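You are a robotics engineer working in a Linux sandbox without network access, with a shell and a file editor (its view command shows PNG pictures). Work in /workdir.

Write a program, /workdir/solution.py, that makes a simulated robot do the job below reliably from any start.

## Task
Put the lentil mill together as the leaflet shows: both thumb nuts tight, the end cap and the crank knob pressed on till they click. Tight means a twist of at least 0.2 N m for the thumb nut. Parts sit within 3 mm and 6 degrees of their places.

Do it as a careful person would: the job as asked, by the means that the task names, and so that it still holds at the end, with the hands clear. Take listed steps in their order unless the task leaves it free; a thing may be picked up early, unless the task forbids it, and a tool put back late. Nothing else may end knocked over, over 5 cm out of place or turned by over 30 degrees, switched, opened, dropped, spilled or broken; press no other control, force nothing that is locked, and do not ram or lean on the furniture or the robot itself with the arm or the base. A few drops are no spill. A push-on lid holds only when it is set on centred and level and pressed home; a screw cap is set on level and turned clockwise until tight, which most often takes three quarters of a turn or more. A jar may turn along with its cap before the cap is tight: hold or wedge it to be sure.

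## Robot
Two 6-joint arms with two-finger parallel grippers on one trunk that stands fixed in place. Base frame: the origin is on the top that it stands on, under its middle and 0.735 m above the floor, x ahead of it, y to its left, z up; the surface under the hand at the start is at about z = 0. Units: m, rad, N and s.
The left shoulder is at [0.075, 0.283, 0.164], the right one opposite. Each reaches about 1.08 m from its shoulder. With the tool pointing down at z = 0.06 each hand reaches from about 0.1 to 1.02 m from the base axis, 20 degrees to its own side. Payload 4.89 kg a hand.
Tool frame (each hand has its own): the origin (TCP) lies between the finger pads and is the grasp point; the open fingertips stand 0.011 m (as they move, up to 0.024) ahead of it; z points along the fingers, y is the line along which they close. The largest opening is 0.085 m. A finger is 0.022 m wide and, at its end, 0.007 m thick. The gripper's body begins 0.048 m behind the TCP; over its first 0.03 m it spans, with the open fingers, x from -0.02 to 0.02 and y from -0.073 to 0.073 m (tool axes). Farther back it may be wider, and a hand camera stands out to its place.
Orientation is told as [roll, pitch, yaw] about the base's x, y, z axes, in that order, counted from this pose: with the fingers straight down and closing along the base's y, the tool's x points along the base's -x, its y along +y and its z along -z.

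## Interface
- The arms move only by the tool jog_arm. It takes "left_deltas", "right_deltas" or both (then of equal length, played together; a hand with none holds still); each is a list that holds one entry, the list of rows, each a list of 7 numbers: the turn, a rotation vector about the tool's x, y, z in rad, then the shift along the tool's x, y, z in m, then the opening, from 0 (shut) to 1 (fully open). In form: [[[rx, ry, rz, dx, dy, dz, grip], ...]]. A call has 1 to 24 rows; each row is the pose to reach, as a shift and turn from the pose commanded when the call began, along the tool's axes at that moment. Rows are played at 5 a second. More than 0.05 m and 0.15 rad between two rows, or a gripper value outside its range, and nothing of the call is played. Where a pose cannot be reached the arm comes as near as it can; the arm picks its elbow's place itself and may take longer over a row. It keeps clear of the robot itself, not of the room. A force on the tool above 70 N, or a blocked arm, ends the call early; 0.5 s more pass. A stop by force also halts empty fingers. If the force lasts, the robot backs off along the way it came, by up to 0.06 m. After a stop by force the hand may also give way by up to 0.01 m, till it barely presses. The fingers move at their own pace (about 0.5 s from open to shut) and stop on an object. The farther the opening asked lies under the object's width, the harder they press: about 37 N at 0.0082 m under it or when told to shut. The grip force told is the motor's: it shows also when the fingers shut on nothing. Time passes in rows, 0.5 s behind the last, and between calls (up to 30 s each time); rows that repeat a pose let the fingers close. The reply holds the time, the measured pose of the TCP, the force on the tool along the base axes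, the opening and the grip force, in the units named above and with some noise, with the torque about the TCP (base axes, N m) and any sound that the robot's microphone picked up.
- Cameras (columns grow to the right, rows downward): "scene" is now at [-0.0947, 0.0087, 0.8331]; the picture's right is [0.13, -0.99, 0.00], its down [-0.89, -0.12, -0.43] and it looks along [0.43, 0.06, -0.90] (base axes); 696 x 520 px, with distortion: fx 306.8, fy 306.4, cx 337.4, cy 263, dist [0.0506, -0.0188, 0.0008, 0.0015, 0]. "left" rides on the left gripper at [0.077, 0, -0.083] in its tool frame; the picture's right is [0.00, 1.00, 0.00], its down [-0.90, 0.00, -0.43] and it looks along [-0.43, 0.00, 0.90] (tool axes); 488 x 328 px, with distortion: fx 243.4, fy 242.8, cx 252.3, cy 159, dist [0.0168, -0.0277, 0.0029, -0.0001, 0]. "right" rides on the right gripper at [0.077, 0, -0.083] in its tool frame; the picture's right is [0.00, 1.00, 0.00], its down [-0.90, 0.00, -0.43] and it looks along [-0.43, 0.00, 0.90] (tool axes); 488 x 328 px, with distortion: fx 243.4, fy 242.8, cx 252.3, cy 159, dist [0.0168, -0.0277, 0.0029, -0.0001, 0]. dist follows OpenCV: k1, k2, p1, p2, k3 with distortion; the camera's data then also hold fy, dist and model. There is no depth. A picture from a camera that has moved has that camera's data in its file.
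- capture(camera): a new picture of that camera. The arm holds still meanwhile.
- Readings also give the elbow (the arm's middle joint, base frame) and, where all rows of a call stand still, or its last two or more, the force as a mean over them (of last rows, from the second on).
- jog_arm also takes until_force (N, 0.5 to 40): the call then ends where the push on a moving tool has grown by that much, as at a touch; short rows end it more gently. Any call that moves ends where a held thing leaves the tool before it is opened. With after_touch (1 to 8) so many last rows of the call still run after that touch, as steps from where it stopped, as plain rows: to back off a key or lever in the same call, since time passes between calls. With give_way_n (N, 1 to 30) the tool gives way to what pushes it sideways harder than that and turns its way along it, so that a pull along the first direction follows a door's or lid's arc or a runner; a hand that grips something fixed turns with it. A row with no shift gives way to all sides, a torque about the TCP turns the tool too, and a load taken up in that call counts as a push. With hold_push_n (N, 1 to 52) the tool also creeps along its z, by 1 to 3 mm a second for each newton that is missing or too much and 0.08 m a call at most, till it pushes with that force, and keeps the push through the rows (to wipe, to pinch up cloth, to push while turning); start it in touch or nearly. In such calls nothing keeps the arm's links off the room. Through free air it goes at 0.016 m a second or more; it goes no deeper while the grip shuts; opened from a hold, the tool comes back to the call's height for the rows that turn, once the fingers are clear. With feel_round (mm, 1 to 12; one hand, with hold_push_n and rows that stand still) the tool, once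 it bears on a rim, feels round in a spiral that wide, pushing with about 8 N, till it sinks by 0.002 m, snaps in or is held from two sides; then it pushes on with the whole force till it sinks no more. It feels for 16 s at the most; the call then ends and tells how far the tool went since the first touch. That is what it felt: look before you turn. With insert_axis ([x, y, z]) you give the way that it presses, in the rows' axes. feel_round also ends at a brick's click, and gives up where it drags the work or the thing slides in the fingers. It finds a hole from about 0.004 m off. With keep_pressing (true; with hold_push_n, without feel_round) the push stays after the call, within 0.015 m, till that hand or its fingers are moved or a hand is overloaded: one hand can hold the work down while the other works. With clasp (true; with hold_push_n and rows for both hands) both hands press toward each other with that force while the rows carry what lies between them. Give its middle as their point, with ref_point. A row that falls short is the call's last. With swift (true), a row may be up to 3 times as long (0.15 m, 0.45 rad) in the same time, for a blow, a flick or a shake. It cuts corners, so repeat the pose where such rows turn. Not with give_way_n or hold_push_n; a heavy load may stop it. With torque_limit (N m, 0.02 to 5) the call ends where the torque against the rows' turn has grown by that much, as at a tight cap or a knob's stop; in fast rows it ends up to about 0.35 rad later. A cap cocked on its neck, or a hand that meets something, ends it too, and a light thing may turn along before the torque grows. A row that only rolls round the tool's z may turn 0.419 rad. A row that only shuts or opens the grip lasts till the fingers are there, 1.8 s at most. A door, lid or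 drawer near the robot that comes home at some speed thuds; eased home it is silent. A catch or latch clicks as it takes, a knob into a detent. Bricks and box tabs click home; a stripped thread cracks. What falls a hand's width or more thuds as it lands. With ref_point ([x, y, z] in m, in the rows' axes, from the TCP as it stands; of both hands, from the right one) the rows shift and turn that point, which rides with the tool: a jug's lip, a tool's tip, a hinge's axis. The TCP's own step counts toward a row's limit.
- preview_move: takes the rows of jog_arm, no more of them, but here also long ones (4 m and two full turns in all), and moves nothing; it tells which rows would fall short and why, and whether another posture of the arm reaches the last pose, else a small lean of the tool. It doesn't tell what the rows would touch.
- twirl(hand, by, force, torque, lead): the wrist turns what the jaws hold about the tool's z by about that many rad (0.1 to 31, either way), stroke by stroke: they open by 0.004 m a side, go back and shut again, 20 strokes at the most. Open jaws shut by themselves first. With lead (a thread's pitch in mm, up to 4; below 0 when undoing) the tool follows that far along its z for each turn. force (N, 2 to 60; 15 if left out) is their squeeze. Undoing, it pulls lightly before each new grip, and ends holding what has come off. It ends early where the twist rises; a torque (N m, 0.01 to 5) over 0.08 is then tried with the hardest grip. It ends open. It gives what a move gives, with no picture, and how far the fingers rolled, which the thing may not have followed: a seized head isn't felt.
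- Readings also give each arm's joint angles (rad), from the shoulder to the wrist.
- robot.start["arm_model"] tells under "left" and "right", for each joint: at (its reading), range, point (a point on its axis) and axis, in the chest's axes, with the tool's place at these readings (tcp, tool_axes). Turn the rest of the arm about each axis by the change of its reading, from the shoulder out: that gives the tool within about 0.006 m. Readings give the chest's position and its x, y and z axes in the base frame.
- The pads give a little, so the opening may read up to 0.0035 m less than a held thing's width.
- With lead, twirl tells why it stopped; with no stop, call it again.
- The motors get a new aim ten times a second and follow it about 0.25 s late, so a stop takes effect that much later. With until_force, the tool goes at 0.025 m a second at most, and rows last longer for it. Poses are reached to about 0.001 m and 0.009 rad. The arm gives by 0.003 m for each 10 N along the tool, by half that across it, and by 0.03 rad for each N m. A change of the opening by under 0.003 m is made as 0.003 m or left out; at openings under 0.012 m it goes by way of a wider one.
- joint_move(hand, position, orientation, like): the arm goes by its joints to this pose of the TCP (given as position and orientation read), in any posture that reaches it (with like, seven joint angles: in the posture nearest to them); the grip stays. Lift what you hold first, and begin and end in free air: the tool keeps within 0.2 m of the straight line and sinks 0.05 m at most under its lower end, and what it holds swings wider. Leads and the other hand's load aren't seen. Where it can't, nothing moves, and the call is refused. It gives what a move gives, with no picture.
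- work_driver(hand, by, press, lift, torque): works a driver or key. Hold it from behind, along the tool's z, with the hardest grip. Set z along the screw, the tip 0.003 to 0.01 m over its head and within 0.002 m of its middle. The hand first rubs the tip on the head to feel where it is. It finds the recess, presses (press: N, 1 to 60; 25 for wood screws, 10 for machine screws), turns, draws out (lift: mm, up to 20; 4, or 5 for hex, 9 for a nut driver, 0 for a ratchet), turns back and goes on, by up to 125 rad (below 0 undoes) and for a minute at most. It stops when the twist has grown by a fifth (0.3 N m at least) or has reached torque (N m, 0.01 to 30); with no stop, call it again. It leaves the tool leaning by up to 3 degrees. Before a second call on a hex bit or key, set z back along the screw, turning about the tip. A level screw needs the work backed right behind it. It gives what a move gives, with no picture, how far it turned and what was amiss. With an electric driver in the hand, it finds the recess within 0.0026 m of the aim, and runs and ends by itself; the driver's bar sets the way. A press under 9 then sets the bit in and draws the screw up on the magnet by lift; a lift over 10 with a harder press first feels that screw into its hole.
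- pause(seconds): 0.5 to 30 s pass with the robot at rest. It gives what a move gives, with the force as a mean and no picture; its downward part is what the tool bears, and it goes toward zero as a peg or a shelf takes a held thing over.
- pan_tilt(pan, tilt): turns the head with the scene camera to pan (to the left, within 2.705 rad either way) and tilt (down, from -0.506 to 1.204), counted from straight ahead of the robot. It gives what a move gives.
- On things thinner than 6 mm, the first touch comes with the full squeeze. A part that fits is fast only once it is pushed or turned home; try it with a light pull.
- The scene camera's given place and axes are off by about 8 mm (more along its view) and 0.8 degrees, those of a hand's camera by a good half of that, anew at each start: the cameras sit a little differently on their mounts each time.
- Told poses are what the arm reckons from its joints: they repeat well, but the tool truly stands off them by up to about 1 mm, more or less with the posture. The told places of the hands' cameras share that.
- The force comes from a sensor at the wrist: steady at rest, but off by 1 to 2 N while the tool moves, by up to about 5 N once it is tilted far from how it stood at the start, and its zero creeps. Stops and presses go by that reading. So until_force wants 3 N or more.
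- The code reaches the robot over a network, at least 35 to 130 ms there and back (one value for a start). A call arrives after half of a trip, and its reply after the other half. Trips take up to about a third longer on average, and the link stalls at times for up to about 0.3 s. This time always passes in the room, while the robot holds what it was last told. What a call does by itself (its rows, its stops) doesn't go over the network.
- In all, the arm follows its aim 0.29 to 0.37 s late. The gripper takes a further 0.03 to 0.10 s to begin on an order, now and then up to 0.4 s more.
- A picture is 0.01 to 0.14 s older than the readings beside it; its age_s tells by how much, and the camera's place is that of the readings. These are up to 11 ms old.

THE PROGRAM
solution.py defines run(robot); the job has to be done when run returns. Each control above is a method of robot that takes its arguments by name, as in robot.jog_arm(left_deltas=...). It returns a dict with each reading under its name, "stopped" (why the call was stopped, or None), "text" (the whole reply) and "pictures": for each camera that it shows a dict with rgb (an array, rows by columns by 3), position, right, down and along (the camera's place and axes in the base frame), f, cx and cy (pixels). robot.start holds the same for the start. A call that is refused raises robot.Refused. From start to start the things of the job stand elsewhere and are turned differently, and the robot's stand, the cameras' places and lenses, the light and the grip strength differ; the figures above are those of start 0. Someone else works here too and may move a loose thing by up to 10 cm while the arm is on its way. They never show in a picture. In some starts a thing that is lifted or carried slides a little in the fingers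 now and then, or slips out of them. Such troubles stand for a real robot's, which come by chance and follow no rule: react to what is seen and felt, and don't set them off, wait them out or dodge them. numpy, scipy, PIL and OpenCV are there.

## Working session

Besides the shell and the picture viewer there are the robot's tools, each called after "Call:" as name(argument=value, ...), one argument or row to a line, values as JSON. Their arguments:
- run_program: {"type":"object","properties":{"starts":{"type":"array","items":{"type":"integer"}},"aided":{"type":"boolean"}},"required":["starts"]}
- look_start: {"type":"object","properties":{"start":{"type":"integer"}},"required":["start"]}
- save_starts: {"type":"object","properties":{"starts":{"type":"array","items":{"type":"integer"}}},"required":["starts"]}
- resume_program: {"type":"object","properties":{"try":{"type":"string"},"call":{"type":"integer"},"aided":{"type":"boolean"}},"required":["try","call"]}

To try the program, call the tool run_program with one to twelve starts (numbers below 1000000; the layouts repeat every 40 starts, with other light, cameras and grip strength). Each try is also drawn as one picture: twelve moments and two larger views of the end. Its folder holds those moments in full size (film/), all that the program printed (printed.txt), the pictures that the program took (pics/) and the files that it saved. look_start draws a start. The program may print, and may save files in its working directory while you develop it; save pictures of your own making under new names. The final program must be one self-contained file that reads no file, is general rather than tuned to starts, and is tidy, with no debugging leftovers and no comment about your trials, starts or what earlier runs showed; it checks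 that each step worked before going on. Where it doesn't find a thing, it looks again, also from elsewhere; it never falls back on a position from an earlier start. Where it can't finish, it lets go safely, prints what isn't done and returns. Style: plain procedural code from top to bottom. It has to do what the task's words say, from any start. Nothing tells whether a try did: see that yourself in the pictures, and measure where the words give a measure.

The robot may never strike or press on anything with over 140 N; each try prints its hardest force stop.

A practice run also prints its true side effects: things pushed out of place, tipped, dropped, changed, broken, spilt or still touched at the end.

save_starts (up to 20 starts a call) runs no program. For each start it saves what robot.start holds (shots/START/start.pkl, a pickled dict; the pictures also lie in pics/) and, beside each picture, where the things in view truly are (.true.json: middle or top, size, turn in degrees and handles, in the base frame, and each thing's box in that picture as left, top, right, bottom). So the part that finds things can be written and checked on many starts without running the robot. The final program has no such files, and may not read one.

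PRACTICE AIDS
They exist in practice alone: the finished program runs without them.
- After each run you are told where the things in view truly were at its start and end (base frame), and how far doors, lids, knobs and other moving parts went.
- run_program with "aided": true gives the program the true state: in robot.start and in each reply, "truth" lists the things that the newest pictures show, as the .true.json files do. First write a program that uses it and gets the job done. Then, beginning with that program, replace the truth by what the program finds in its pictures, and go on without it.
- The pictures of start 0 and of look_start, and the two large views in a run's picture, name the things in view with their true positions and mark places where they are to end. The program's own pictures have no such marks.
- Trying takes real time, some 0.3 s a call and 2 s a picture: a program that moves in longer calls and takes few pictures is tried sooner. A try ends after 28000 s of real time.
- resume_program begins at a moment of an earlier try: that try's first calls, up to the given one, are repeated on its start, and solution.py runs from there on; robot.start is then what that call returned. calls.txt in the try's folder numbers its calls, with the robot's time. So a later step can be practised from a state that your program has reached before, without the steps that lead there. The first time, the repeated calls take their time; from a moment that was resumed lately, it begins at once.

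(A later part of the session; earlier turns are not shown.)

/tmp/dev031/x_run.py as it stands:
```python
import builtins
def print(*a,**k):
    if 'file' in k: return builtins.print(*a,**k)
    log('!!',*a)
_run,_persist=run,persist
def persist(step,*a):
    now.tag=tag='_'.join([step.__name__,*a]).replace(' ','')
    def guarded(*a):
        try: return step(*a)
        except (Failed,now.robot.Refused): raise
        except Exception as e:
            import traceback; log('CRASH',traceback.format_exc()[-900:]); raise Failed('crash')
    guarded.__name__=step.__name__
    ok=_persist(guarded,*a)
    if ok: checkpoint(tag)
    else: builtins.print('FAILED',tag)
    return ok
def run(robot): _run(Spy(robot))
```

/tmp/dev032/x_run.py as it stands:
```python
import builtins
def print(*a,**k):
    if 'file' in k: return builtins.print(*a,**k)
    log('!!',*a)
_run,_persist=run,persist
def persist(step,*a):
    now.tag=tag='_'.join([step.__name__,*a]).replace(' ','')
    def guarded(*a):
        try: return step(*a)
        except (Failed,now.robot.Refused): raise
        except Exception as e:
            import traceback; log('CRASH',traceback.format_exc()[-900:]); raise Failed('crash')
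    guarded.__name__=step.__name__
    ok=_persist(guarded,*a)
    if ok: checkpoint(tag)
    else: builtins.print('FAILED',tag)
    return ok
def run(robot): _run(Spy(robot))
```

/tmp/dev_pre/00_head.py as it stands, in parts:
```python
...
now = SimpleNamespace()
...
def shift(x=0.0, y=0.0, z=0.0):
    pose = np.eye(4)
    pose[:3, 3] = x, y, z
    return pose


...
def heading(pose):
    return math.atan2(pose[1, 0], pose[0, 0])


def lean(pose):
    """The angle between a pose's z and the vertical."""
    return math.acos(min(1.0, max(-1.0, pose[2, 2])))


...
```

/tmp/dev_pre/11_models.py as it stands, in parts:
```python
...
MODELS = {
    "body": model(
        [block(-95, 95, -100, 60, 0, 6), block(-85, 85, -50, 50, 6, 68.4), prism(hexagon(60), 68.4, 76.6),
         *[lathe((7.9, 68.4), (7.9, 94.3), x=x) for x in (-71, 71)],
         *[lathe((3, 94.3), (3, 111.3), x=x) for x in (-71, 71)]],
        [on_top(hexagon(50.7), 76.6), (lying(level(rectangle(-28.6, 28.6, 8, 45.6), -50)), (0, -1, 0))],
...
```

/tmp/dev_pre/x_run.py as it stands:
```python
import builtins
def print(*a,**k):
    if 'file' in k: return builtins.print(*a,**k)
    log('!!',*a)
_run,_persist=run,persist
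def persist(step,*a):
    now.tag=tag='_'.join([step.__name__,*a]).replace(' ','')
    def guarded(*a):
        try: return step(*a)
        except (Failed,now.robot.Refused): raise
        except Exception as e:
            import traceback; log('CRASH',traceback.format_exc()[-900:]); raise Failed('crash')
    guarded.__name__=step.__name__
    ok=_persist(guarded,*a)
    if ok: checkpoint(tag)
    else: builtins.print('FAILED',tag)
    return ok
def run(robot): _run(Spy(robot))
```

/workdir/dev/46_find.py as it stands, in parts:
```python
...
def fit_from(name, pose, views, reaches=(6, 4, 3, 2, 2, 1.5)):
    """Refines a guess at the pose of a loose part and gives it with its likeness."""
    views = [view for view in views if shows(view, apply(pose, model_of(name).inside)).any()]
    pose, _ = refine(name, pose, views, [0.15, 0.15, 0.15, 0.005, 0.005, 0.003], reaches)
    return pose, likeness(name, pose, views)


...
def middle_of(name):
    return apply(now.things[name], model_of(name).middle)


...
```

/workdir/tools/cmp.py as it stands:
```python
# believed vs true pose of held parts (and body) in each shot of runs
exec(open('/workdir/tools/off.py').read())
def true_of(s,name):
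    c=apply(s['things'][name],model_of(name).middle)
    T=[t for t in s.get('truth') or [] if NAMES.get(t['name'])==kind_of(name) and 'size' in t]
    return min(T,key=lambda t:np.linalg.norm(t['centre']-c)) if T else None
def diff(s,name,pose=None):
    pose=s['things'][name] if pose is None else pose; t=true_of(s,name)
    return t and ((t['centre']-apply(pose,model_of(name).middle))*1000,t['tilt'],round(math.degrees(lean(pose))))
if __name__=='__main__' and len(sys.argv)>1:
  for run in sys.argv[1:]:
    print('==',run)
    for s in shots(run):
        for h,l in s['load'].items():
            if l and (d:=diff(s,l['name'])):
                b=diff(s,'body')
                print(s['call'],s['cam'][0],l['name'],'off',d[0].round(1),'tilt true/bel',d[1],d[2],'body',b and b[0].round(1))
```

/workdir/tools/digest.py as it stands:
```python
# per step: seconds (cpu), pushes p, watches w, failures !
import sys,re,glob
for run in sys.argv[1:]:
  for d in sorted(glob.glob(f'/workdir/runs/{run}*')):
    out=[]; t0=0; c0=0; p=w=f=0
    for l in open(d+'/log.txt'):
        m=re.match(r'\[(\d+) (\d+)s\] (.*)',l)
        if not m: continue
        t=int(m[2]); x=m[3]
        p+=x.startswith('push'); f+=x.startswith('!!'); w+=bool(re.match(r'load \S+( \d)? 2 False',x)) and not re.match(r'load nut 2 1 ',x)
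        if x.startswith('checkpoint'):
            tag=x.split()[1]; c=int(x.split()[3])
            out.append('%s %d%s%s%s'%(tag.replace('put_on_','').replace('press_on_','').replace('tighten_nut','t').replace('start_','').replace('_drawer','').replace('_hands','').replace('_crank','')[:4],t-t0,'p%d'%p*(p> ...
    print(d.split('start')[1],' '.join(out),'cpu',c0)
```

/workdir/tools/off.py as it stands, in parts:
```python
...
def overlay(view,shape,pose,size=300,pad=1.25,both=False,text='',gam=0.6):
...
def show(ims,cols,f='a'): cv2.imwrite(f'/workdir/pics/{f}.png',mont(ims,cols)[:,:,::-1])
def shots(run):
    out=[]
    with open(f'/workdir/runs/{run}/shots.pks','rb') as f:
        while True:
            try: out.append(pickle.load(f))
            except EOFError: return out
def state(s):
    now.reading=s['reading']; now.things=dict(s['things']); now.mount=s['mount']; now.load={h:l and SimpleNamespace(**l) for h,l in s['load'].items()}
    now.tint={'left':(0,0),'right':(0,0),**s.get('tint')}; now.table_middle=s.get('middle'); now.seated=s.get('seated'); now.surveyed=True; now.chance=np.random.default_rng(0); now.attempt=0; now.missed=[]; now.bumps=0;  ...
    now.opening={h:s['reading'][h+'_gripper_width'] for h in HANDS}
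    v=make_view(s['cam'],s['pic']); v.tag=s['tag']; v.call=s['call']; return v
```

```bash
cd /workdir && tools/build.sh dev/x_lib.py dev/x_run.py && rm -rf /tmp/dev033 && cp -r dev /tmp/dev033; df -h /workdir | tail -1
```

```text
/dev/vda        252G  5.1G   77G   7% /
```

Call:
run_program(
  starts=[12,16,17,22,23,25,26,29,31,32,33,35],
  aided=true,
)

```text
start 12: the program ran to its end; ended at 1094 s after 418 calls; force stops 0; side effects: none; picture: runs/033_start12/film.png
truly, at the start (base frame, m): mill body middle [0.296, 0.162, 0.056], turned -86.0 degrees; flour drawer middle [0.268, 0.571, 0.031], turned -152.0 degrees; mill spindle middle [0.322, 0.456, 0.071], turned -84.0 degrees; grinding cone middle [0.476, 0.308, 0.012], turned 161.0 degrees; grinding ring middle [0.313, 0.368, 0.013], turned 20.0 degrees; mill hopper middle [0.444, 0.136, 0.022], turned -87.0 degrees; spacer sleeve middle [0.381, -0.212, 0.016], turned 83.0 degrees; mill crank middle [0.338, -0.123, 0.021], turned -90.0 degrees; thumb nut middle [0.523, -0.083, 0.013], turned 18.0 degrees; thumb nut middle [0.173, -0.217, 0.013], turned 55.0 degrees; spindle end cap middle [0.286, 0.004, 0.02], turned 39.0 degrees; wooden crank knob middle [0.394, -0.112, 0.024], turned 42.0 degrees; lentil mill leaflet middle [0.617, 0.163, 0.133], turned -90.0 degrees; mill parts board middle [0.333, -0.126, 0.005], turned -90.0 degrees
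truly, at the end (base frame, m): mill body middle [0.296, 0.162, 0.056], turned -86.0 degrees; flour drawer middle [0.297, 0.162, 0.029], turned -86.0 degrees; mill spindle middle [0.315, 0.163, 0.113], turned -145.0 degrees; grinding cone middle [0.315, 0.163, 0.083], turned 97.0 degrees; grinding ring middle [0.315, 0.163, 0.081], turned 34.0 degrees; mill hopper middle [0.315, 0.163, 0.116], turned -86.0 degrees; spacer sleeve middle [0.315, 0.163, 0.144], turned 119.0 degrees; mill crank middle [0.318, 0.125, 0.158], turned -85.0 degrees; thumb nut middle [0.31, 0.234, 0.112], turned -8.0 degrees; thumb nut middle [0.321, 0.093, 0.112], turned 97.0 degrees; spindle end cap middle [0.315, 0.162, 0.173], turned 32.0 degrees; wooden crank knob middle [0.322, 0.086, 0.172], turned 93.0 degrees

start 16: the program ran to its end; ended at 1089 s after 444 calls; force stops 0; side effects: none; picture: runs/033_start16/film.png
truly, at the start (base frame, m): mill body middle [0.301, 0.16, 0.056], turned -70.0 degrees; flour drawer middle [0.396, 0.655, 0.031], turned 97.0 degrees; grinding cone middle [0.457, 0.171, 0.012], turned 26.0 degrees; grinding ring middle [0.179, 0.565, 0.023], turned -23.0 degrees; mill hopper middle [0.423, -0.192, 0.032], turned 89.0 degrees; spacer sleeve middle [0.331, -0.3, 0.006], turned 98.0 degrees; mill crank middle [0.326, -0.112, 0.021], turned -88.0 degrees; thumb nut middle [0.191, -0.224, 0.023], turned 121.0 degrees; thumb nut middle [0.185, -0.05, 0.023], turned 106.0 degrees; spindle end cap middle [0.444, 0.055, 0.01], turned -150.0 degrees; wooden crank knob middle [0.1, -0.187, 0.012], turned 103.0 degrees; lentil mill leaflet middle [0.607, 0.219, 0.133], turned -92.0 degrees; mill parts board middle [0.321, -0.115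, 0.005], turned -88.0 degrees
truly, at the end (base frame, m): mill body middle [0.3, 0.16, 0.056], turned -70.0 degrees; flour drawer middle [0.301, 0.16, 0.029], turned -70.0 degrees; grinding cone middle [0.32, 0.166, 0.083], turned 48.0 degrees; grinding ring middle [0.319, 0.166, 0.081], turned -130.0 degrees; mill hopper middle [0.32, 0.166, 0.116], turned 110.0 degrees; spacer sleeve middle [0.32, 0.166, 0.144], turned 156.0 degrees; mill crank middle [0.333, 0.131, 0.158], turned -70.0 degrees; thumb nut middle [0.343, 0.1, 0.112], turned 152.0 degrees; thumb nut middle [0.295, 0.233, 0.112], turned 37.0 degrees; spindle end cap middle [0.32, 0.166, 0.173], turned -138.0 degrees; wooden crank knob middle [0.347, 0.094, 0.172], turned 156.0 degrees

start 17: the program ran to its end; ended at 1278 s after 524 calls; force stops 0; side effects: none; picture: runs/033_start17/film.png
truly, at the start (base frame, m): mill body middle [0.289, -0.056, 0.056], turned -87.0 degrees; flour drawer middle [0.285, 0.383, 0.028], turned 135.0 degrees; mill spindle middle [0.331, 0.145, 0.071], turned -85.0 degrees; grinding cone middle [0.432, 0.043, 0.012], turned 177.0 degrees; grinding ring middle [0.486, 0.252, 0.019], turned 67.0 degrees; mill hopper middle [0.479, -0.403, 0.031], turned 108.0 degrees; spacer sleeve middle [0.353, -0.216, 0.006], turned 166.0 degrees; mill crank middle [0.326, -0.391, 0.021], turned -85.0 degrees; thumb nut middle [0.209, -0.19, 0.013], turned 119.0 degrees; mill parts board middle [0.321, -0.394, 0.005], turned -85.0 degrees; lentil mill leaflet middle [0.627, -0.086, 0.133], turned -90.0 degrees; mill parts board middle [0.324, 0.225, 0.013], turned -85.0 degrees; napkin middle [0.282, -0.644, 0.022], its own corners [[0.389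, -0.646, 0.006], [0.291, -0.608, 0.001], [0.171, -0.618, 0.001], [0.261, -0.702, 0.001]], 16% lying open
truly, at the end (base frame, m): mill body middle [0.288, -0.056, 0.056], turned -87.0 degrees; flour drawer middle [0.289, -0.056, 0.029], turned -87.0 degrees; mill spindle middle [0.308, -0.055, 0.113], turned -147.0 degrees; grinding cone middle [0.308, -0.055, 0.083], turned 153.0 degrees; grinding ring middle [0.309, -0.055, 0.081], turned 33.0 degrees; mill hopper middle [0.308, -0.055, 0.116], turned 93.0 degrees; spacer sleeve middle [0.308, -0.055, 0.144], turned -179.0 degrees; mill crank middle [0.311, -0.093, 0.158], turned -87.0 degrees; thumb nut middle [0.305, 0.016, 0.112], turned 147.0 degrees; thumb nut middle [0.312, -0.126, 0.112], turned 117.0 degrees; spindle end cap middle [0.309, -0.056, 0.173], turned -153.0 degrees; wooden crank knob middle [0.314, -0.132, 0.172], turned -31.0 degrees

start 22: the program ran to its end; ended at 1410 s after 568 calls; force stops 0; side effects: none; picture: runs/033_start22/film.png
truly, at the start (base frame, m): mill body middle [0.31, -0.11, 0.056], turned -90.0 degrees; flour drawer middle [0.331, 0.383, 0.028], turned 10.0 degrees; mill spindle middle [0.31, 0.145, 0.071], turned -88.0 degrees; grinding cone middle [0.173, 0.033, 0.012], turned -52.0 degrees; grinding ring middle [0.429, 0.129, 0.023], turned 160.0 degrees; mill hopper middle [0.457, -0.218, 0.028], turned 95.0 degrees; spacer sleeve middle [0.196, -0.166, 0.006], turned 58.0 degrees; mill crank middle [0.345, -0.417, 0.021], turned -90.0 degrees; thumb nut middle [0.449, -0.374, 0.023], turned 22.0 degrees; thumb nut middle [0.2, -0.209, 0.013], turned 99.0 degrees; spindle end cap middle [0.222, -0.289, 0.02], turned 170.0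 degrees; lentil mill leaflet middle [0.615, -0.086, 0.133], turned -90.0 degrees; mill parts board middle [0.34, -0.42, 0.005], turned -90.0 degrees; napkin middle [0.282, -0.694, 0.022], its own corners [[0.389, -0.696, 0.006], [0.292, -0.658, 0.001], [0.171, -0.668, 0.001], [0.261, -0.752, 0.001]], 16% lying open
truly, at the end (base frame, m): mill body middle [0.31, -0.109, 0.056], turned -90.0 degrees; flour drawer middle [0.311, -0.109, 0.029], turned -90.0 degrees; mill spindle middle [0.33, -0.11, 0.113], turned 91.0 degrees; grinding cone middle [0.33, -0.11, 0.083], turned -27.0 degrees; grinding ring middle [0.33, -0.109, 0.081], turned 150.0 degrees; mill hopper middle [0.33, -0.109, 0.116], turned 90.0 degrees; spacer sleeve middle [0.33, -0.109, 0.144], turned 35.0 degrees; mill crank middle [0.331, -0.147, 0.159], turned -89.0 degrees; thumb nut middle [0.33, -0.18, 0.112], turned -34.0 degrees; thumb nut middle [0.33, -0.038, 0.112], turned 17.0 degrees; spindle end cap middle [0.33, -0.11, 0.173], turned 147.0 degrees; wooden crank knob middle [0.332, -0.186, 0.172], turned -138.0 degrees

start 23: the program ran to its end; ended at 1051 s after 413 calls; force stops 0; side effects: none; picture: runs/033_start23/film.png
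truly, at the start (base frame, m): mill body middle [0.333, 0.188, 0.056], turned -92.0 degrees; flour drawer middle [0.234, 0.59, 0.031], turned -174.0 degrees; mill spindle middle [0.334, 0.41, 0.071], turned -84.0 degrees; grinding cone middle [0.332, 0.338, 0.017], turned 155.0 degrees; grinding ring middle [0.469, 0.502, 0.023], turned -17.0 degrees; mill hopper middle [0.413, -0.001, 0.032], turned 179.0 degrees; spacer sleeve middle [0.288, -0.102, 0.016], turned 83.0 degrees; mill crank middle [0.343, -0.13, 0.021], turned -92.0 degrees; thumb nut middle [0.289, -0.167, 0.023], turned 176.0 degrees; thumb nut middle [0.254, -0.244, 0.023], turned 111.0 degrees; spindle end cap middle [0.3, 0.043, 0.01], turned -40.0 degrees; wooden crank knob middle [0.177, 0.053, 0.013], turned -152.0 degrees; lentil mill leaflet middle [0.618, 0.166, 0.133], turned -90.0 degrees; mill parts board middle [0.338, -0.133, 0.005], turned -92.0 degrees; mill parts board middle [0.325, 0.489, 0.013], turned -84.0 degrees
truly, at the end (base frame, m): mill body middle [0.333, 0.188, 0.056], turned -92.0 degrees; flour drawer middle [0.334, 0.188, 0.029], turned -92.0 degrees; mill spindle middle [0.353, 0.187, 0.113], turned -91.0 degrees; grinding cone middle [0.352, 0.187, 0.083], turned 88.0 degrees; grinding ring middle [0.353, 0.187, 0.081], turned -32.0 degrees; mill hopper middle [0.353, 0.187, 0.116], turned -92.0 degrees; spacer sleeve middle [0.353, 0.187, 0.144], turned 113.0 degrees; mill crank middle [0.352, 0.149, 0.158], turned -91.0 degrees; thumb nut middle [0.355, 0.258, 0.112], turned 124.0 degrees; thumb nut middle [0.35, 0.116, 0.112], turned 137.0 degrees; spindle end cap middle [0.353, 0.186, 0.173], turned -29.0 degrees; wooden crank knob middle [0.351,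 0.11, 0.172], turned -144.0 degrees

start 25: the program ran to its end; ended at 1155 s after 459 calls; force stops 0; side effects: none; picture: runs/033_start25/film.png
truly, at the start (base frame, m): mill body middle [0.307, 0.172, 0.056], turned -104.0 degrees; flour drawer middle [0.246, 0.578, 0.031], turned -102.0 degrees; mill spindle middle [0.322, 0.433, 0.071], turned -97.0 degrees; grinding cone middle [0.31, 0.319, 0.012], turned 173.0 degrees; grinding ring middle [0.497, 0.477, 0.019], turned 79.0 degrees; mill hopper middle [0.196, -0.202, 0.032], turned -16.0 degrees; spacer sleeve middle [0.446, 0.13, 0.006], turned -72.0 degrees; mill crank middle [0.33, -0.157, 0.021], turned -93.0 degrees; thumb nut middle [0.256, 0.024, 0.013], turned 31.0 degrees; thumb nut middle [0.317, -0.305, 0.013], turned 102.0 degrees; spindle end cap middle [0.312, -0.248, 0.02], turned 154.0 degrees; wooden crank knob middle [0.215, -0.081, 0.024], turned -147.0 degrees; lentil mill leaflet middle [0.626, 0.2, 0.133], turned -90.0 degrees; mill parts board middle [0.325, -0.16, 0.005], turned -93.0 degrees; mill parts board middle [0.331, 0.513, 0.013], turned -97.0 degrees
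truly, at the end (base frame, m): mill body middle [0.307, 0.173, 0.056], turned -104.0 degrees; flour drawer middle [0.308, 0.173, 0.029], turned -104.0 degrees; mill spindle middle [0.327, 0.168, 0.113], turned -163.0 degrees; grinding cone middle [0.327, 0.168, 0.083], turned 140.0 degrees; grinding ring middle [0.327, 0.168, 0.081], turned 76.0 degrees; mill hopper middle [0.327, 0.168, 0.116], turned 76.0 degrees; spacer sleeve middle [0.326, 0.168, 0.144], turned -39.0 degrees; mill crank middle [0.318, 0.131, 0.158], turned -103.0 degrees; thumb nut middle [0.309, 0.099, 0.112], turned -140.0 degrees; thumb nut middle [0.344, 0.237, 0.112], turned 70.0 degrees; spindle end cap middle [0.327, 0.167, 0.173], turned -159.0 degrees; wooden crank knob middle [0.31, 0.092, 0.172], turned -111.0 degrees

start 26: the program ran to its end; ended at 261 s after 88 calls; force stops 0; side effects: none; picture: runs/033_start26/film.png
truly, at the start (base frame, m): mill body middle [0.283, -0.103, 0.056], turned -66.0 degrees; flour drawer middle [0.431, 0.29, 0.031], turned 23.0 degrees; mill spindle middle [0.327, 0.131, 0.071], turned -91.0 degrees; grinding cone middle [0.447, 0.04, 0.012], turned -99.0 degrees; grinding ring middle [0.211, 0.23, 0.023], turned 111.0 degrees; mill hopper middle [0.452, -0.247, 0.029], turned -85.0 degrees; spacer sleeve middle [0.408, -0.371, 0.016], turned 110.0 degrees; mill crank middle [0.343, -0.431, 0.021], turned -86.0 degrees; thumb nut middle [0.292, -0.291, 0.013], turned -152.0 degrees; thumb nut middle [0.232, -0.412, 0.023], turned -30.0 degrees; spindle end cap middle [0.233, -0.586, 0.01], turned -100.0 degrees; wooden crank knob middle [0.346, -0.544, 0.024], turned -107.0 degrees; napkin middle [0.282, -0.694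, 0.022], its own corners [[0.389, -0.696, 0.006], [0.292, -0.658, 0.001], [0.171, -0.668, 0.001], [0.261, -0.752, 0.001]], 16% lying open; lentil mill leaflet middle [0.625, -0.134, 0.133], turned -89.0 degrees; mill parts board middle [0.328, 0.211, 0.013], turned -91.0 degrees
truly, at the end (base frame, m): mill body middle [0.283, -0.103, 0.056], turned -66.0 degrees; flour drawer middle [0.284, -0.103, 0.029], turned -66.0 degrees; mill spindle middle [0.327, 0.131, 0.071], turned -91.0 degrees; grinding cone middle [0.447, 0.04, 0.012], turned -99.0 degrees; grinding ring middle [0.211, 0.23, 0.023], turned 111.0 degrees; mill hopper middle [0.452, -0.247, 0.029], turned -85.0 degrees; spacer sleeve middle [0.408, -0.371, 0.016], turned 110.0 degrees; mill crank middle [0.343, -0.431, 0.021], turned -86.0 degrees; thumb nut middle [0.292, -0.291, 0.013], turned -152.0 degrees; thumb nut middle [0.232, -0.412, 0.023], turned -30.0 degrees; spindle end cap middle [0.233, -0.586, 0.01], turned -100.0 degrees; wooden crank knob middle [0.346, -0.544, 0.024], turned -107.0 degrees
FAILED put_on_spindle

start 29: the program ran to its end; ended at 1424 s after 550 calls; force stops 0; side effects: none; picture: runs/033_start29/film.png
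truly, at the start (base frame, m): mill body middle [0.317, -0.027, 0.056], turned -92.0 degrees; flour drawer middle [0.223, 0.372, 0.031], turned 68.0 degrees; mill spindle middle [0.326, 0.189, 0.071], turned -83.0 degrees; grinding cone middle [0.162, 0.208, 0.018], turned 3.0 degrees; grinding ring middle [0.343, 0.418, 0.02], turned 89.0 degrees; mill hopper middle [0.434, -0.338, 0.032], turned -41.0 degrees; spacer sleeve middle [0.413, -0.521, 0.006], turned 40.0 degrees; mill crank middle [0.319, -0.3, 0.021], turned -91.0 degrees; thumb nut middle [0.447, -0.206, 0.023], turned -140.0 degrees; thumb nut middle [0.462, -0.066, 0.013], turned 125.0 degrees; spindle end cap middle [0.263, -0.364, 0.02], turned 75.0 degrees; wooden crank knob middle [0.192, -0.25, 0.024], turned -46.0 degrees; lentil mill leaflet middle [0.62, 0.003, 0.133], turned -90.0 degrees; mill parts board middle [0.314, -0.302, 0.005], turned -91.0 degrees; napkin middle [0.282, -0.594, 0.022], its own corners [[0.389, -0.596, 0.006], [0.291, -0.558, 0.001], [0.171, -0.568, 0.001], [0.261, -0.652, 0.001]], 16% lying open
truly, at the end (base frame, m): mill body middle [0.317, -0.027, 0.056], turned -92.0 degrees; flour drawer middle [0.318, -0.028, 0.029], turned -92.0 degrees; mill spindle middle [0.337, -0.028, 0.113], turned -152.0 degrees; grinding cone middle [0.336, -0.028, 0.083], turned -32.0 degrees; grinding ring middle [0.337, -0.028, 0.081], turned 28.0 degrees; mill hopper middle [0.337, -0.028, 0.116], turned 88.0 degrees; mill crank middle [0.336, -0.066, 0.158], turned -92.0 degrees; thumb nut middle [0.334, -0.099, 0.112], turned -124.0 degrees; thumb nut middle [0.339, 0.043, 0.112], turned 61.0 degrees; spindle end cap middle [0.337, -0.029, 0.173], turned 130.0 degrees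; wooden crank knob middle [0.334, -0.105, 0.172], turned -155.0 degrees

start 31: the program ran to its end; ended at 1190 s after 461 calls; force stops 0; side effects: none; picture: runs/033_start31/film.png
truly, at the start (base frame, m): mill body middle [0.317, -0.028, 0.056], turned -85.0 degrees; flour drawer middle [0.25, 0.36, 0.031], turned 133.0 degrees; mill spindle middle [0.285, 0.231, 0.071], turned -104.0 degrees; grinding cone middle [0.4, 0.17, 0.022], turned 47.0 degrees; grinding ring middle [0.329, 0.472, 0.018], turned 178.0 degrees; mill hopper middle [0.424, -0.318, 0.032], turned -108.0 degrees; spacer sleeve middle [0.147, -0.088, 0.006], turned 85.0 degrees; mill crank middle [0.345, -0.318, 0.021], turned -91.0 degrees; thumb nut middle [0.232, -0.189, 0.023], turned 94.0 degrees; thumb nut middle [0.183, -0.234, 0.013], turned -3.0 degrees; spindle end cap middle [0.187, -0.079, 0.01], turned -60.0 degrees; wooden crank knob middle [0.228, -0.413, 0.024], turned 115.0 degrees; lentil mill leaflet middle [0.632, 0.016, 0.133], turned -89.0 degrees; mill parts board middle [0.34, -0.321, 0.005], turned -91.0 degrees
truly, at the end (base frame, m): mill body middle [0.317, -0.028, 0.056], turned -85.0 degrees; flour drawer middle [0.318, -0.027, 0.029], turned -85.0 degrees; mill spindle middle [0.338, -0.027, 0.113], turned -145.0 degrees; grinding cone middle [0.337, -0.026, 0.083], turned 33.0 degrees; grinding ring middle [0.337, -0.026, 0.081], turned 95.0 degrees; mill hopper middle [0.337, -0.026, 0.116], turned -85.0 degrees; spacer sleeve middle [0.337, -0.026, 0.144], turned 16.0 degrees; mill crank middle [0.341, -0.064, 0.158], turned -85.0 degrees; thumb nut middle [0.343, -0.097, 0.112], turned 98.0 degrees; thumb nut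 middle [0.331, 0.045, 0.112], turned -58.0 degrees; spindle end cap middle [0.338, -0.027, 0.173], turned -84.0 degrees; wooden crank knob middle [0.345, -0.103, 0.172], turned -174.0 degrees

start 32: the program ran to its end; ended at 1020 s after 390 calls; force stops 0; side effects: none; picture: runs/033_start32/film.png
truly, at the start (base frame, m): mill body middle [0.321, -0.065, 0.056], turned -81.0 degrees; flour drawer middle [0.336, 0.328, 0.031], turned -60.0 degrees; mill spindle middle [0.314, 0.15, 0.071], turned -97.0 degrees; grinding cone middle [0.445, 0.211, 0.022], turned -160.0 degrees; grinding ring middle [0.408, 0.099, 0.023], turned 151.0 degrees; mill hopper middle [0.462, -0.39, 0.032], turned -73.0 degrees; spacer sleeve middle [0.359, -0.458, 0.016], turned -36.0 degrees; mill crank middle [0.32, -0.388, 0.021], turned -76.0 degrees; thumb nut middle [0.313, -0.271, 0.023], turned -6.0 degrees; spindle end cap middle [0.244, -0.569, 0.008], turned -162.0 degrees; lentil mill leaflet middle [0.611, -0.05, 0.133], turned -91.0 degrees; napkin middle [0.282, -0.644, 0.021], its own corners [[0.389, -0.646, 0.006], [0.292, -0.608, 0.001], [0.171, -0.618, 0.001], [0.261, -0.702, 0.001]], 16% lying open; mill parts board middle [0.323, 0.229, 0.013], turned -97.0 degrees; mill parts board middle [0.316, -0.392, 0.005], turned -76.0 degrees
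truly, at the end (base frame, m): mill body middle [0.321, -0.065, 0.056], turned -81.0 degrees; flour drawer middle [0.322, -0.065, 0.029], turned -81.0 degrees; grinding ring middle [0.34, -0.062, 0.081], turned 99.0 degrees; mill hopper middle [0.341, -0.062, 0.116], turned -81.0 degrees; mill crank middle [0.347, -0.099, 0.158], turned -80.0 degrees; thumb nut middle [0.352, -0.132, 0.112], turned 22.0 degrees; thumb nut middle [0.33, 0.008, 0.112], turned -59.0 degrees; spindle end cap middle [0.341, -0.063, 0.173], turned -160.0 degrees; wooden crank knob middle [0.354, -0.138, 0.172], turned -47.0 degrees

start 33: the program ran to its end; ended at 1113 s after 439 calls; force stops 0; side effects: none; picture: runs/033_start33/film.png
truly, at the start (base frame, m): mill body middle [0.318, -0.083, 0.056], turned -79.0 degrees; flour drawer middle [0.253, 0.351, 0.031], turned 140.0 degrees; mill spindle middle [0.339, 0.19, 0.071], turned -86.0 degrees; grinding cone middle [0.447, 0.17, 0.022], turned -123.0 degrees; grinding ring middle [0.245, 0.196, 0.023], turned -172.0 degrees; mill hopper middle [0.401, -0.407, 0.032], turned 91.0 degrees; spacer sleeve middle [0.421, 0.057, 0.006], turned -54.0 degrees; mill crank middle [0.337, -0.379, 0.021], turned -87.0 degrees; thumb nut middle [0.173, -0.249, 0.013], turned 170.0 degrees; thumb nut middle [0.516, -0.313, 0.013], turned -158.0 degrees; spindle end cap middle [0.19, -0.305, 0.02], turned 94.0 degrees; wooden crank knob middle [0.21, -0.396, 0.024], turned 156.0 degrees; lentil mill leaflet middle [0.629, -0.058, 0.133], turned -88.0 degrees; mill parts board middle [0.334, 0.27, 0.013], turned -86.0 degrees; mill parts board middle [0.332, -0.383, 0.005], turned -87.0 degrees
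truly, at the end (base frame, m): mill body middle [0.318, -0.083, 0.056], turned -79.0 degrees; flour drawer middle [0.319, -0.082, 0.029], turned -79.0 degrees; mill spindle middle [0.337, -0.079, 0.113], turned -138.0 degrees; grinding cone middle [0.337, -0.079, 0.083], turned -140.0 degrees; grinding ring middle [0.337, -0.079, 0.081], turned 161.0 degrees; mill hopper middle [0.338, -0.079, 0.116], turned 101.0 degrees; spacer sleeve middle [0.338, -0.079, 0.144], turned -70.0 degrees; mill crank middle [0.345, -0.116, 0.159], turned -78.0 degrees; thumb nut middle [0.324, -0.009, 0.112], turned 57.0 degrees; thumb nut middle [0.351, -0.148, 0.112], turned -139.0 degrees; spindle end cap middle [0.337, -0.079, 0.173], turned 88.0 degrees; wooden crank knob middle [0.353, -0.154, 0.173], turned 172.0 degrees

start 35: the program ran to its end; ended at 1728 s after 685 calls; force stops 0; side effects: none; picture: runs/033_start35/film.png
truly, at the start (base frame, m): mill body middle [0.301, 0.126, 0.056], turned -90.0 degrees; flour drawer middle [0.32, 0.549, 0.031], turned 144.0 degrees; mill spindle middle [0.312, 0.357, 0.071], turned -81.0 degrees; grinding cone middle [0.454, 0.223, 0.012], turned -163.0 degrees; grinding ring middle [0.212, 0.314, 0.023], turned -45.0 degrees; mill hopper middle [0.278, -0.386, 0.028], turned -3.0 degrees; spacer sleeve middle [0.19, -0.256, 0.016], turned 116.0 degrees; mill crank middle [0.325, -0.227, 0.021], turned -90.0 degrees; thumb nut middle [0.377, -0.051, 0.013], turned -76.0 degrees; thumb nut middle [0.154, -0.192, 0.013], turned -122.0 degrees; spindle end cap middle [0.226, -0.143, 0.02], turned -129.0 degrees; wooden crank knob middle [0.35, -0.022, 0.012], turned -134.0 degrees; lentil mill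 leaflet middle [0.59, 0.119, 0.133], turned -89.0 degrees; mill parts board middle [0.32, -0.23, 0.005], turned -90.0 degrees; mill parts board middle [0.3, 0.436, 0.013], turned -81.0 degrees
truly, at the end (base frame, m): mill body middle [0.301, 0.126, 0.056], turned -90.0 degrees; flour drawer middle [0.302, 0.126, 0.029], turned -90.0 degrees; mill spindle middle [0.321, 0.126, 0.113], turned -89.0 degrees; grinding cone middle [0.321, 0.126, 0.083], turned -87.0 degrees; grinding ring middle [0.321, 0.126, 0.081], turned -30.0 degrees; mill hopper middle [0.321, 0.126, 0.116], turned 90.0 degrees; spacer sleeve middle [0.321, 0.126, 0.144], turned 134.0 degrees; mill crank middle [0.321, 0.088, 0.158], turned -89.0 degrees; thumb nut middle [0.32, 0.055, 0.112], turned -72.0 degrees; thumb nut middle [0.321, 0.197, 0.112], turned -139.0 degrees; spindle end cap middle [0.321, 0.125, 0.173], turned -109.0 degrees; wooden crank knob middle [0.322, 0.049, 0.172], turned -108.0 degrees
```

```bash
cd /workdir; python3 tools/digest.py 033; grep -h -E '!!|CRASH|late' runs/033_start*/log.txt | cut -c1-160 | sed 's/^\[[0-9]* [0-9]*s\] //' | sort | uniq -c | sort -rn | head -40; grep -v '<short> preview' runs/033_start26/log.txt | tail -32 | cut -c1-260
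```

```text
12 surv 198 draw 84 push 15 spin 59 cone 57 ring 62 hopp 63 nut1 49 t1 119 nut2 44 t2 104 slee 47 cran 58 knob 63 cap 51 poin 14 clea 7 cpu 278
16 surv 197 draw 69 push 20 spin 60 cone 52 ring 66 hopp 84p3w nut1 40 t1 116 nut2 43 t2 102 slee 55 cran 52 knob 67 cap 47 poin 13 clea 6 cpu 273
17 surv 83 draw 159! push 25 spin 62 cone 52 ring 55 hopp 131! nut1 58 t1 118 nut2 47 t2 110 slee 49 cran 59 knob 202p19w cap 55 poin 8 clea 5 cpu 281
22 surv 83 draw 193! push 24 spin 197! cone 57 ring 85p6w hopp 69 nut1 42 t1 122 nut2 83! t2 120 slee 54 cran 122p3w! knob 92p2w cap 55 poin 7 clea 5 cpu 337
23 surv 83 draw 102 push 20 spin 61 cone 52 ring 58 hopp 72 nut1 49 t1 121 nut2 47 t2 110 slee 51 cran 54 knob 85p2w cap 45 poin 36 clea 5 cpu 288
25 surv 87 draw 102 push 14 spin 71p3w cone 57 ring 77p3w hopp 66 nut1 54 t1 120 nut2 104 t2 110 slee 79 cran 55 knob 92p3ww cap 48 poin 13 clea 6 cpu 274
26 surv 86 draw 94 push 25 clea 56!!!!!!! cpu 129
29 surv 86 draw 124p3w push 22 spin 63 cone 405w ring 65 hopp 68 nut1 43 t1 126 nut2 42 t2 100 slee 51 cran 55 knob 72 cap 62 poin 34 clea 6 cpu 380
31 surv 84 draw 202 push 22 spin 65 cone 56 ring 67 hopp 71 nut1 46 t1 121 nut2 48 t2 111 slee 50 cran 58 knob 100p3w cap 71p3w poin 12 clea 6 cpu 259
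32 surv 84 draw 87 push 23 spin 63 cone 56 ring 55 hopp 76 nut1 45 t1 120 nut2 51 t2 104 slee 51 cran 55 knob 74 cap 62 poin 8 clea 6 cpu 249
33 surv 85 draw 116w push 21 spin 62 cone 53 ring 60 hopp 93p3w nut1 45 t1 121 nut2 42 t2 106 slee 52 cran 64 knob 99p2w cap 53 poin 35 clea 6 cpu 261
35 surv 82 draw 720p3w!!!! push 14 spin 52 cone 89! ring 59 hopp 132! nut1 48 t1 113 nut2 55 t2 102 slee 51 cran 53 knob 78p3w cap 61p3w poin 13 clea 6 cpu 416
      6 !! put_on spindle: neither camera can get a view
      2 !! start_drawer : there is no way to take hold of the drawer
      1 plate 9.999 [0.5 0.  0.7]
      1 plate 9.715 [ 0.2 -1.2  1.3]
      1 plate 9.664 [ 0.1 -0.5  0.8]
      1 plate 9.176 [ 0.7 -0.1  0.9]
      1 plate 8.978 [ 0.  -0.1  0.8]
      1 plate 8.856 [0.2 0.1 0.4]
      1 plate 8.772 [-0.2  0.6 -0.4]
      1 plate 8.752 [-0.4  0.2  1. ]
      1 plate 8.618 [ 0.2 -1.   1.2]
      1 plate 8.579 [-0.4 -0.4  1. ]
      1 plate 8.545 [ 0.4 -0.3  0.4]
      1 plate 11.37 [-1.2  0.3  0.5]
      1 !! start_drawer : the left arm stopped: stopped in row 9 (left hand): the held thing left the tool; the commanded pose is now the measured one
      1 !! start_drawer : the left arm stopped: stopped in row 6 (left hand): the held thing left the tool; the commanded pose is now the measured one
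      1 !! start_drawer : the left arm stopped: stopped in row 17 (left hand): the held thing left the tool; the commanded pose is now the measured one
      1 !! start_drawer : the left arm stopped: stopped in row 12 (left hand): the held thing left the tool; the commanded pose is now the measured one
      1 !! put_on spindle: the left arm stopped: stopped in row 10 (left hand): the held thing left the tool; the commanded pose is now the measured one
      1 !! put_on nut 2: the right arm stopped: stopped in row 9 (right hand): the held thing left the tool; the commanded pose is now the measured one
      1 !! put_on hopper: the right arm stopped: stopped in row 4 (right hand): the held thing left the tool; the commanded pose is now the measured one
      1 !! put_on hopper: the right arm stopped: stopped in row 1 (right hand): the held thing left the tool; the commanded pose is now the measured one
      1 !! put_on crank: the right arm stopped: stopped in row 7 (right hand): the held thing left the tool; the commanded pose is now the measured one
      1 !! put_on cone: the left arm stopped: stopped in row 6 (left hand): the held thing left the tool; the commanded pose is now the measured one
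      1 !! Not done: put_on spindle, put_on cone, put_on ring, put_on hopper, put_on nut 1, tighten nut 1, put_on nut 2, tighten nut 2, put_on sleeve, put_on 
[43 126s] inspect drawer 0.6965 0.676 0.6842 [ 3.05 -2.08 -2.72 -0.08  0.25 -0.02]
[47 148s] pregrasp drawer left 0.8049 [ 0.52 -0.57  1.1  -0.09  0.18  0.01] tool [-0.  0. -1.] 0.056 1.086
[50 154s] grip 0.056 23.6
[54 164s] mill 0.8191 [-0.27  0.05  1.8  -0.38  0.58  0.99]
[54 164s] load drawer 1 False 0.7462 [ 0.77  3.97 -1.35  0.19 -0.04  0.14]
[54 164s] load drawer 1 True 0.746 [ 0.62  4.17 -1.35  0.2  -0.04  0.14]
[56 168s] plate 8.618 [ 0.2 -1.   1.2]
[57 170s] off [-0.87 -1.93  3.29  0.36 -0.08  0.12]
[59 177s] push drawer -3.358 [-0.3 -0.6  0.6]
[62 180s] mill 0.6523 [-3.38  0.99 -0.23 -0.02 -0.55 -1.  ]
[62 180s] at drawer 0.7261 [ 7.97 -1.25 -6.4  -0.04  0.61  0.77]
[62 180s] checkpoint start_drawer cpu 125
[70 205s] drawer left out -0.03489
[70 205s] checkpoint push_drawer cpu 125
[71 210s] !! put_on spindle: neither camera can get a view
[74 216s] mill 0.7236 [ 1.66  0.66 -2.01  0.23 -0.03 -0.3 ]
[74 216s] at spindle 0.04361 [ 0.11 -0.02  0.3   0.09  0.02  0.05]
[75 221s] !! put_on spindle: neither camera can get a view
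[78 227s] mill 0.6575 [-1.47 -0.18  3.07 -0.61 -0.33  0.78]
[78 227s] at spindle 0.08486 [-7.33  8.08 -0.76 -0.14 -0.21  0.36]
[79 232s] !! put_on spindle: neither camera can get a view
[81 237s] mill 0.7359 [ 2.12  0.43 -2.14  0.54  0.51 -0.63]
[81 237s] at spindle 0.06233 [ 2.18  2.83 -0.57 -0.38  0.11 -0.23]
[82 242s] !! put_on spindle: neither camera can get a view
[84 246s] mill 0.7529 [ 1.95 -0.35 -0.99  0.25 -0.2   0.02]
[84 246s] at spindle 0.1143 [-6.22 -4.26  0.48  0.37 -0.34  0.11]
[85 251s] !! put_on spindle: neither camera can get a view
[87 256s] mill 0.7148 [-1.13 -1.51  2.07 -0.16 -0.13  0.24]
[87 256s] at spindle 0.08362 [-6.62  0.72  0.17  0.21 -0.33  0.76]
[88 261s] !! put_on spindle: neither camera can get a view
[88 261s] !! Not done: put_on spindle, put_on cone, put_on ring, put_on hopper, put_on nut 1, tighten nut 1, put_on nut 2, tighten nut 2, put_on sleeve, put_on crank, press_on knob, press_on cap, point_crank
[88 261s] checkpoint clear_hands cpu 129
```

```bash
cd /workdir && grep -v '<short> preview' runs/033_start26/log.txt | head -18 | cut -c1-200; cat > /tmp/h.py <<'EOF'
exec(open('/workdir/tools/cmp.py').read().split("if __name__")[0])
S=shots('033_start26'); last=[s for s in S if s['tag']=='start_drawer'][0]; v=state(last)
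for n in now.things: print(n,middle_of(n)*1000,round(math.degrees(lean(now.things[n]))),round(math.degrees(heading(now.things[n]))))
V=[state(dict(s,tint=last['tint'],mount=last['mount'],things=last['things'],middle=last['middle'])) for s in S if s['tag'] in('survey',) and s['cam']=='left']; now.blind=[]
T=shift(.327,.131,.01)
print(fit_from('spindle',T,V)[1],fit_from('spindle',now.things['spindle'],V)[1])
show([overlay(v,MODELS['spindle'],P,size=300,pad=1.5) for P in(now.things['spindle'],T) for v in V[:4]],4)
EOF
python3 /tmp/h.py
```

```text
[1 0s] body 0.6297
[39 86s] leaflet 0.4463
[39 86s] board 1 0.532
[39 86s] board 2 0.4525
[39 86s] hopper 0.7336
[39 86s] drawer 0.71
[39 86s] crank 0.6396
[39 86s] spindle 0.5999
[39 86s] ring 0.7252
[39 86s] cone 0.6309
[39 86s] knob 0.5246
[39 86s] nut 1 0.6904
[39 86s] nut 2 0.6163
[39 86s] cap 0.6512
[39 86s] sleeve 0.6665
[39 86s] checkpoint survey cpu 109
[41 120s] inspect drawer 0.6817 0.6817 [  2.54 -10.1    1.91   1.18   0.06  -0.53]
[43 126s] inspect drawer 0.6965 0.676 0.6842 [ 3.05 -2.08 -2.72 -0.08  0.25 -0.02]
body [ 283.23 -102.86   55.56] 0 -66
leaflet [ 627.77 -134.63  134.44] 0 -89
board 1 [327.97 211.53   4.3 ] 0 89
board 2 [ 338.15 -435.66    3.81] 0 94
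hopper [ 451.66 -247.62   28.46] 5 -85
drawer [429.88 289.56  31.64] 1 23
crank [ 342.55 -431.49   19.31] 3 -86
spindle [ 82.69 576.68   7.68] 91 97
holder [ 21.72 575.1   17.5 ] 0 0
ring [210.09 229.72  22.97] 1 51
cone [446.72  40.34  12.1 ] 1 -95
knob [ 345.55 -545.06   21.17] 91 -81
nut 1 [ 230.64 -413.52   22.19] 3 -76
nut 2 [ 291.5  -290.97   12.14] 3 21
cap [ 231.55 -586.58    7.83] 0 74
sleeve [ 408.18 -371.88   15.39] 2 138
0.26213628222441104 0.5993392527372651
```

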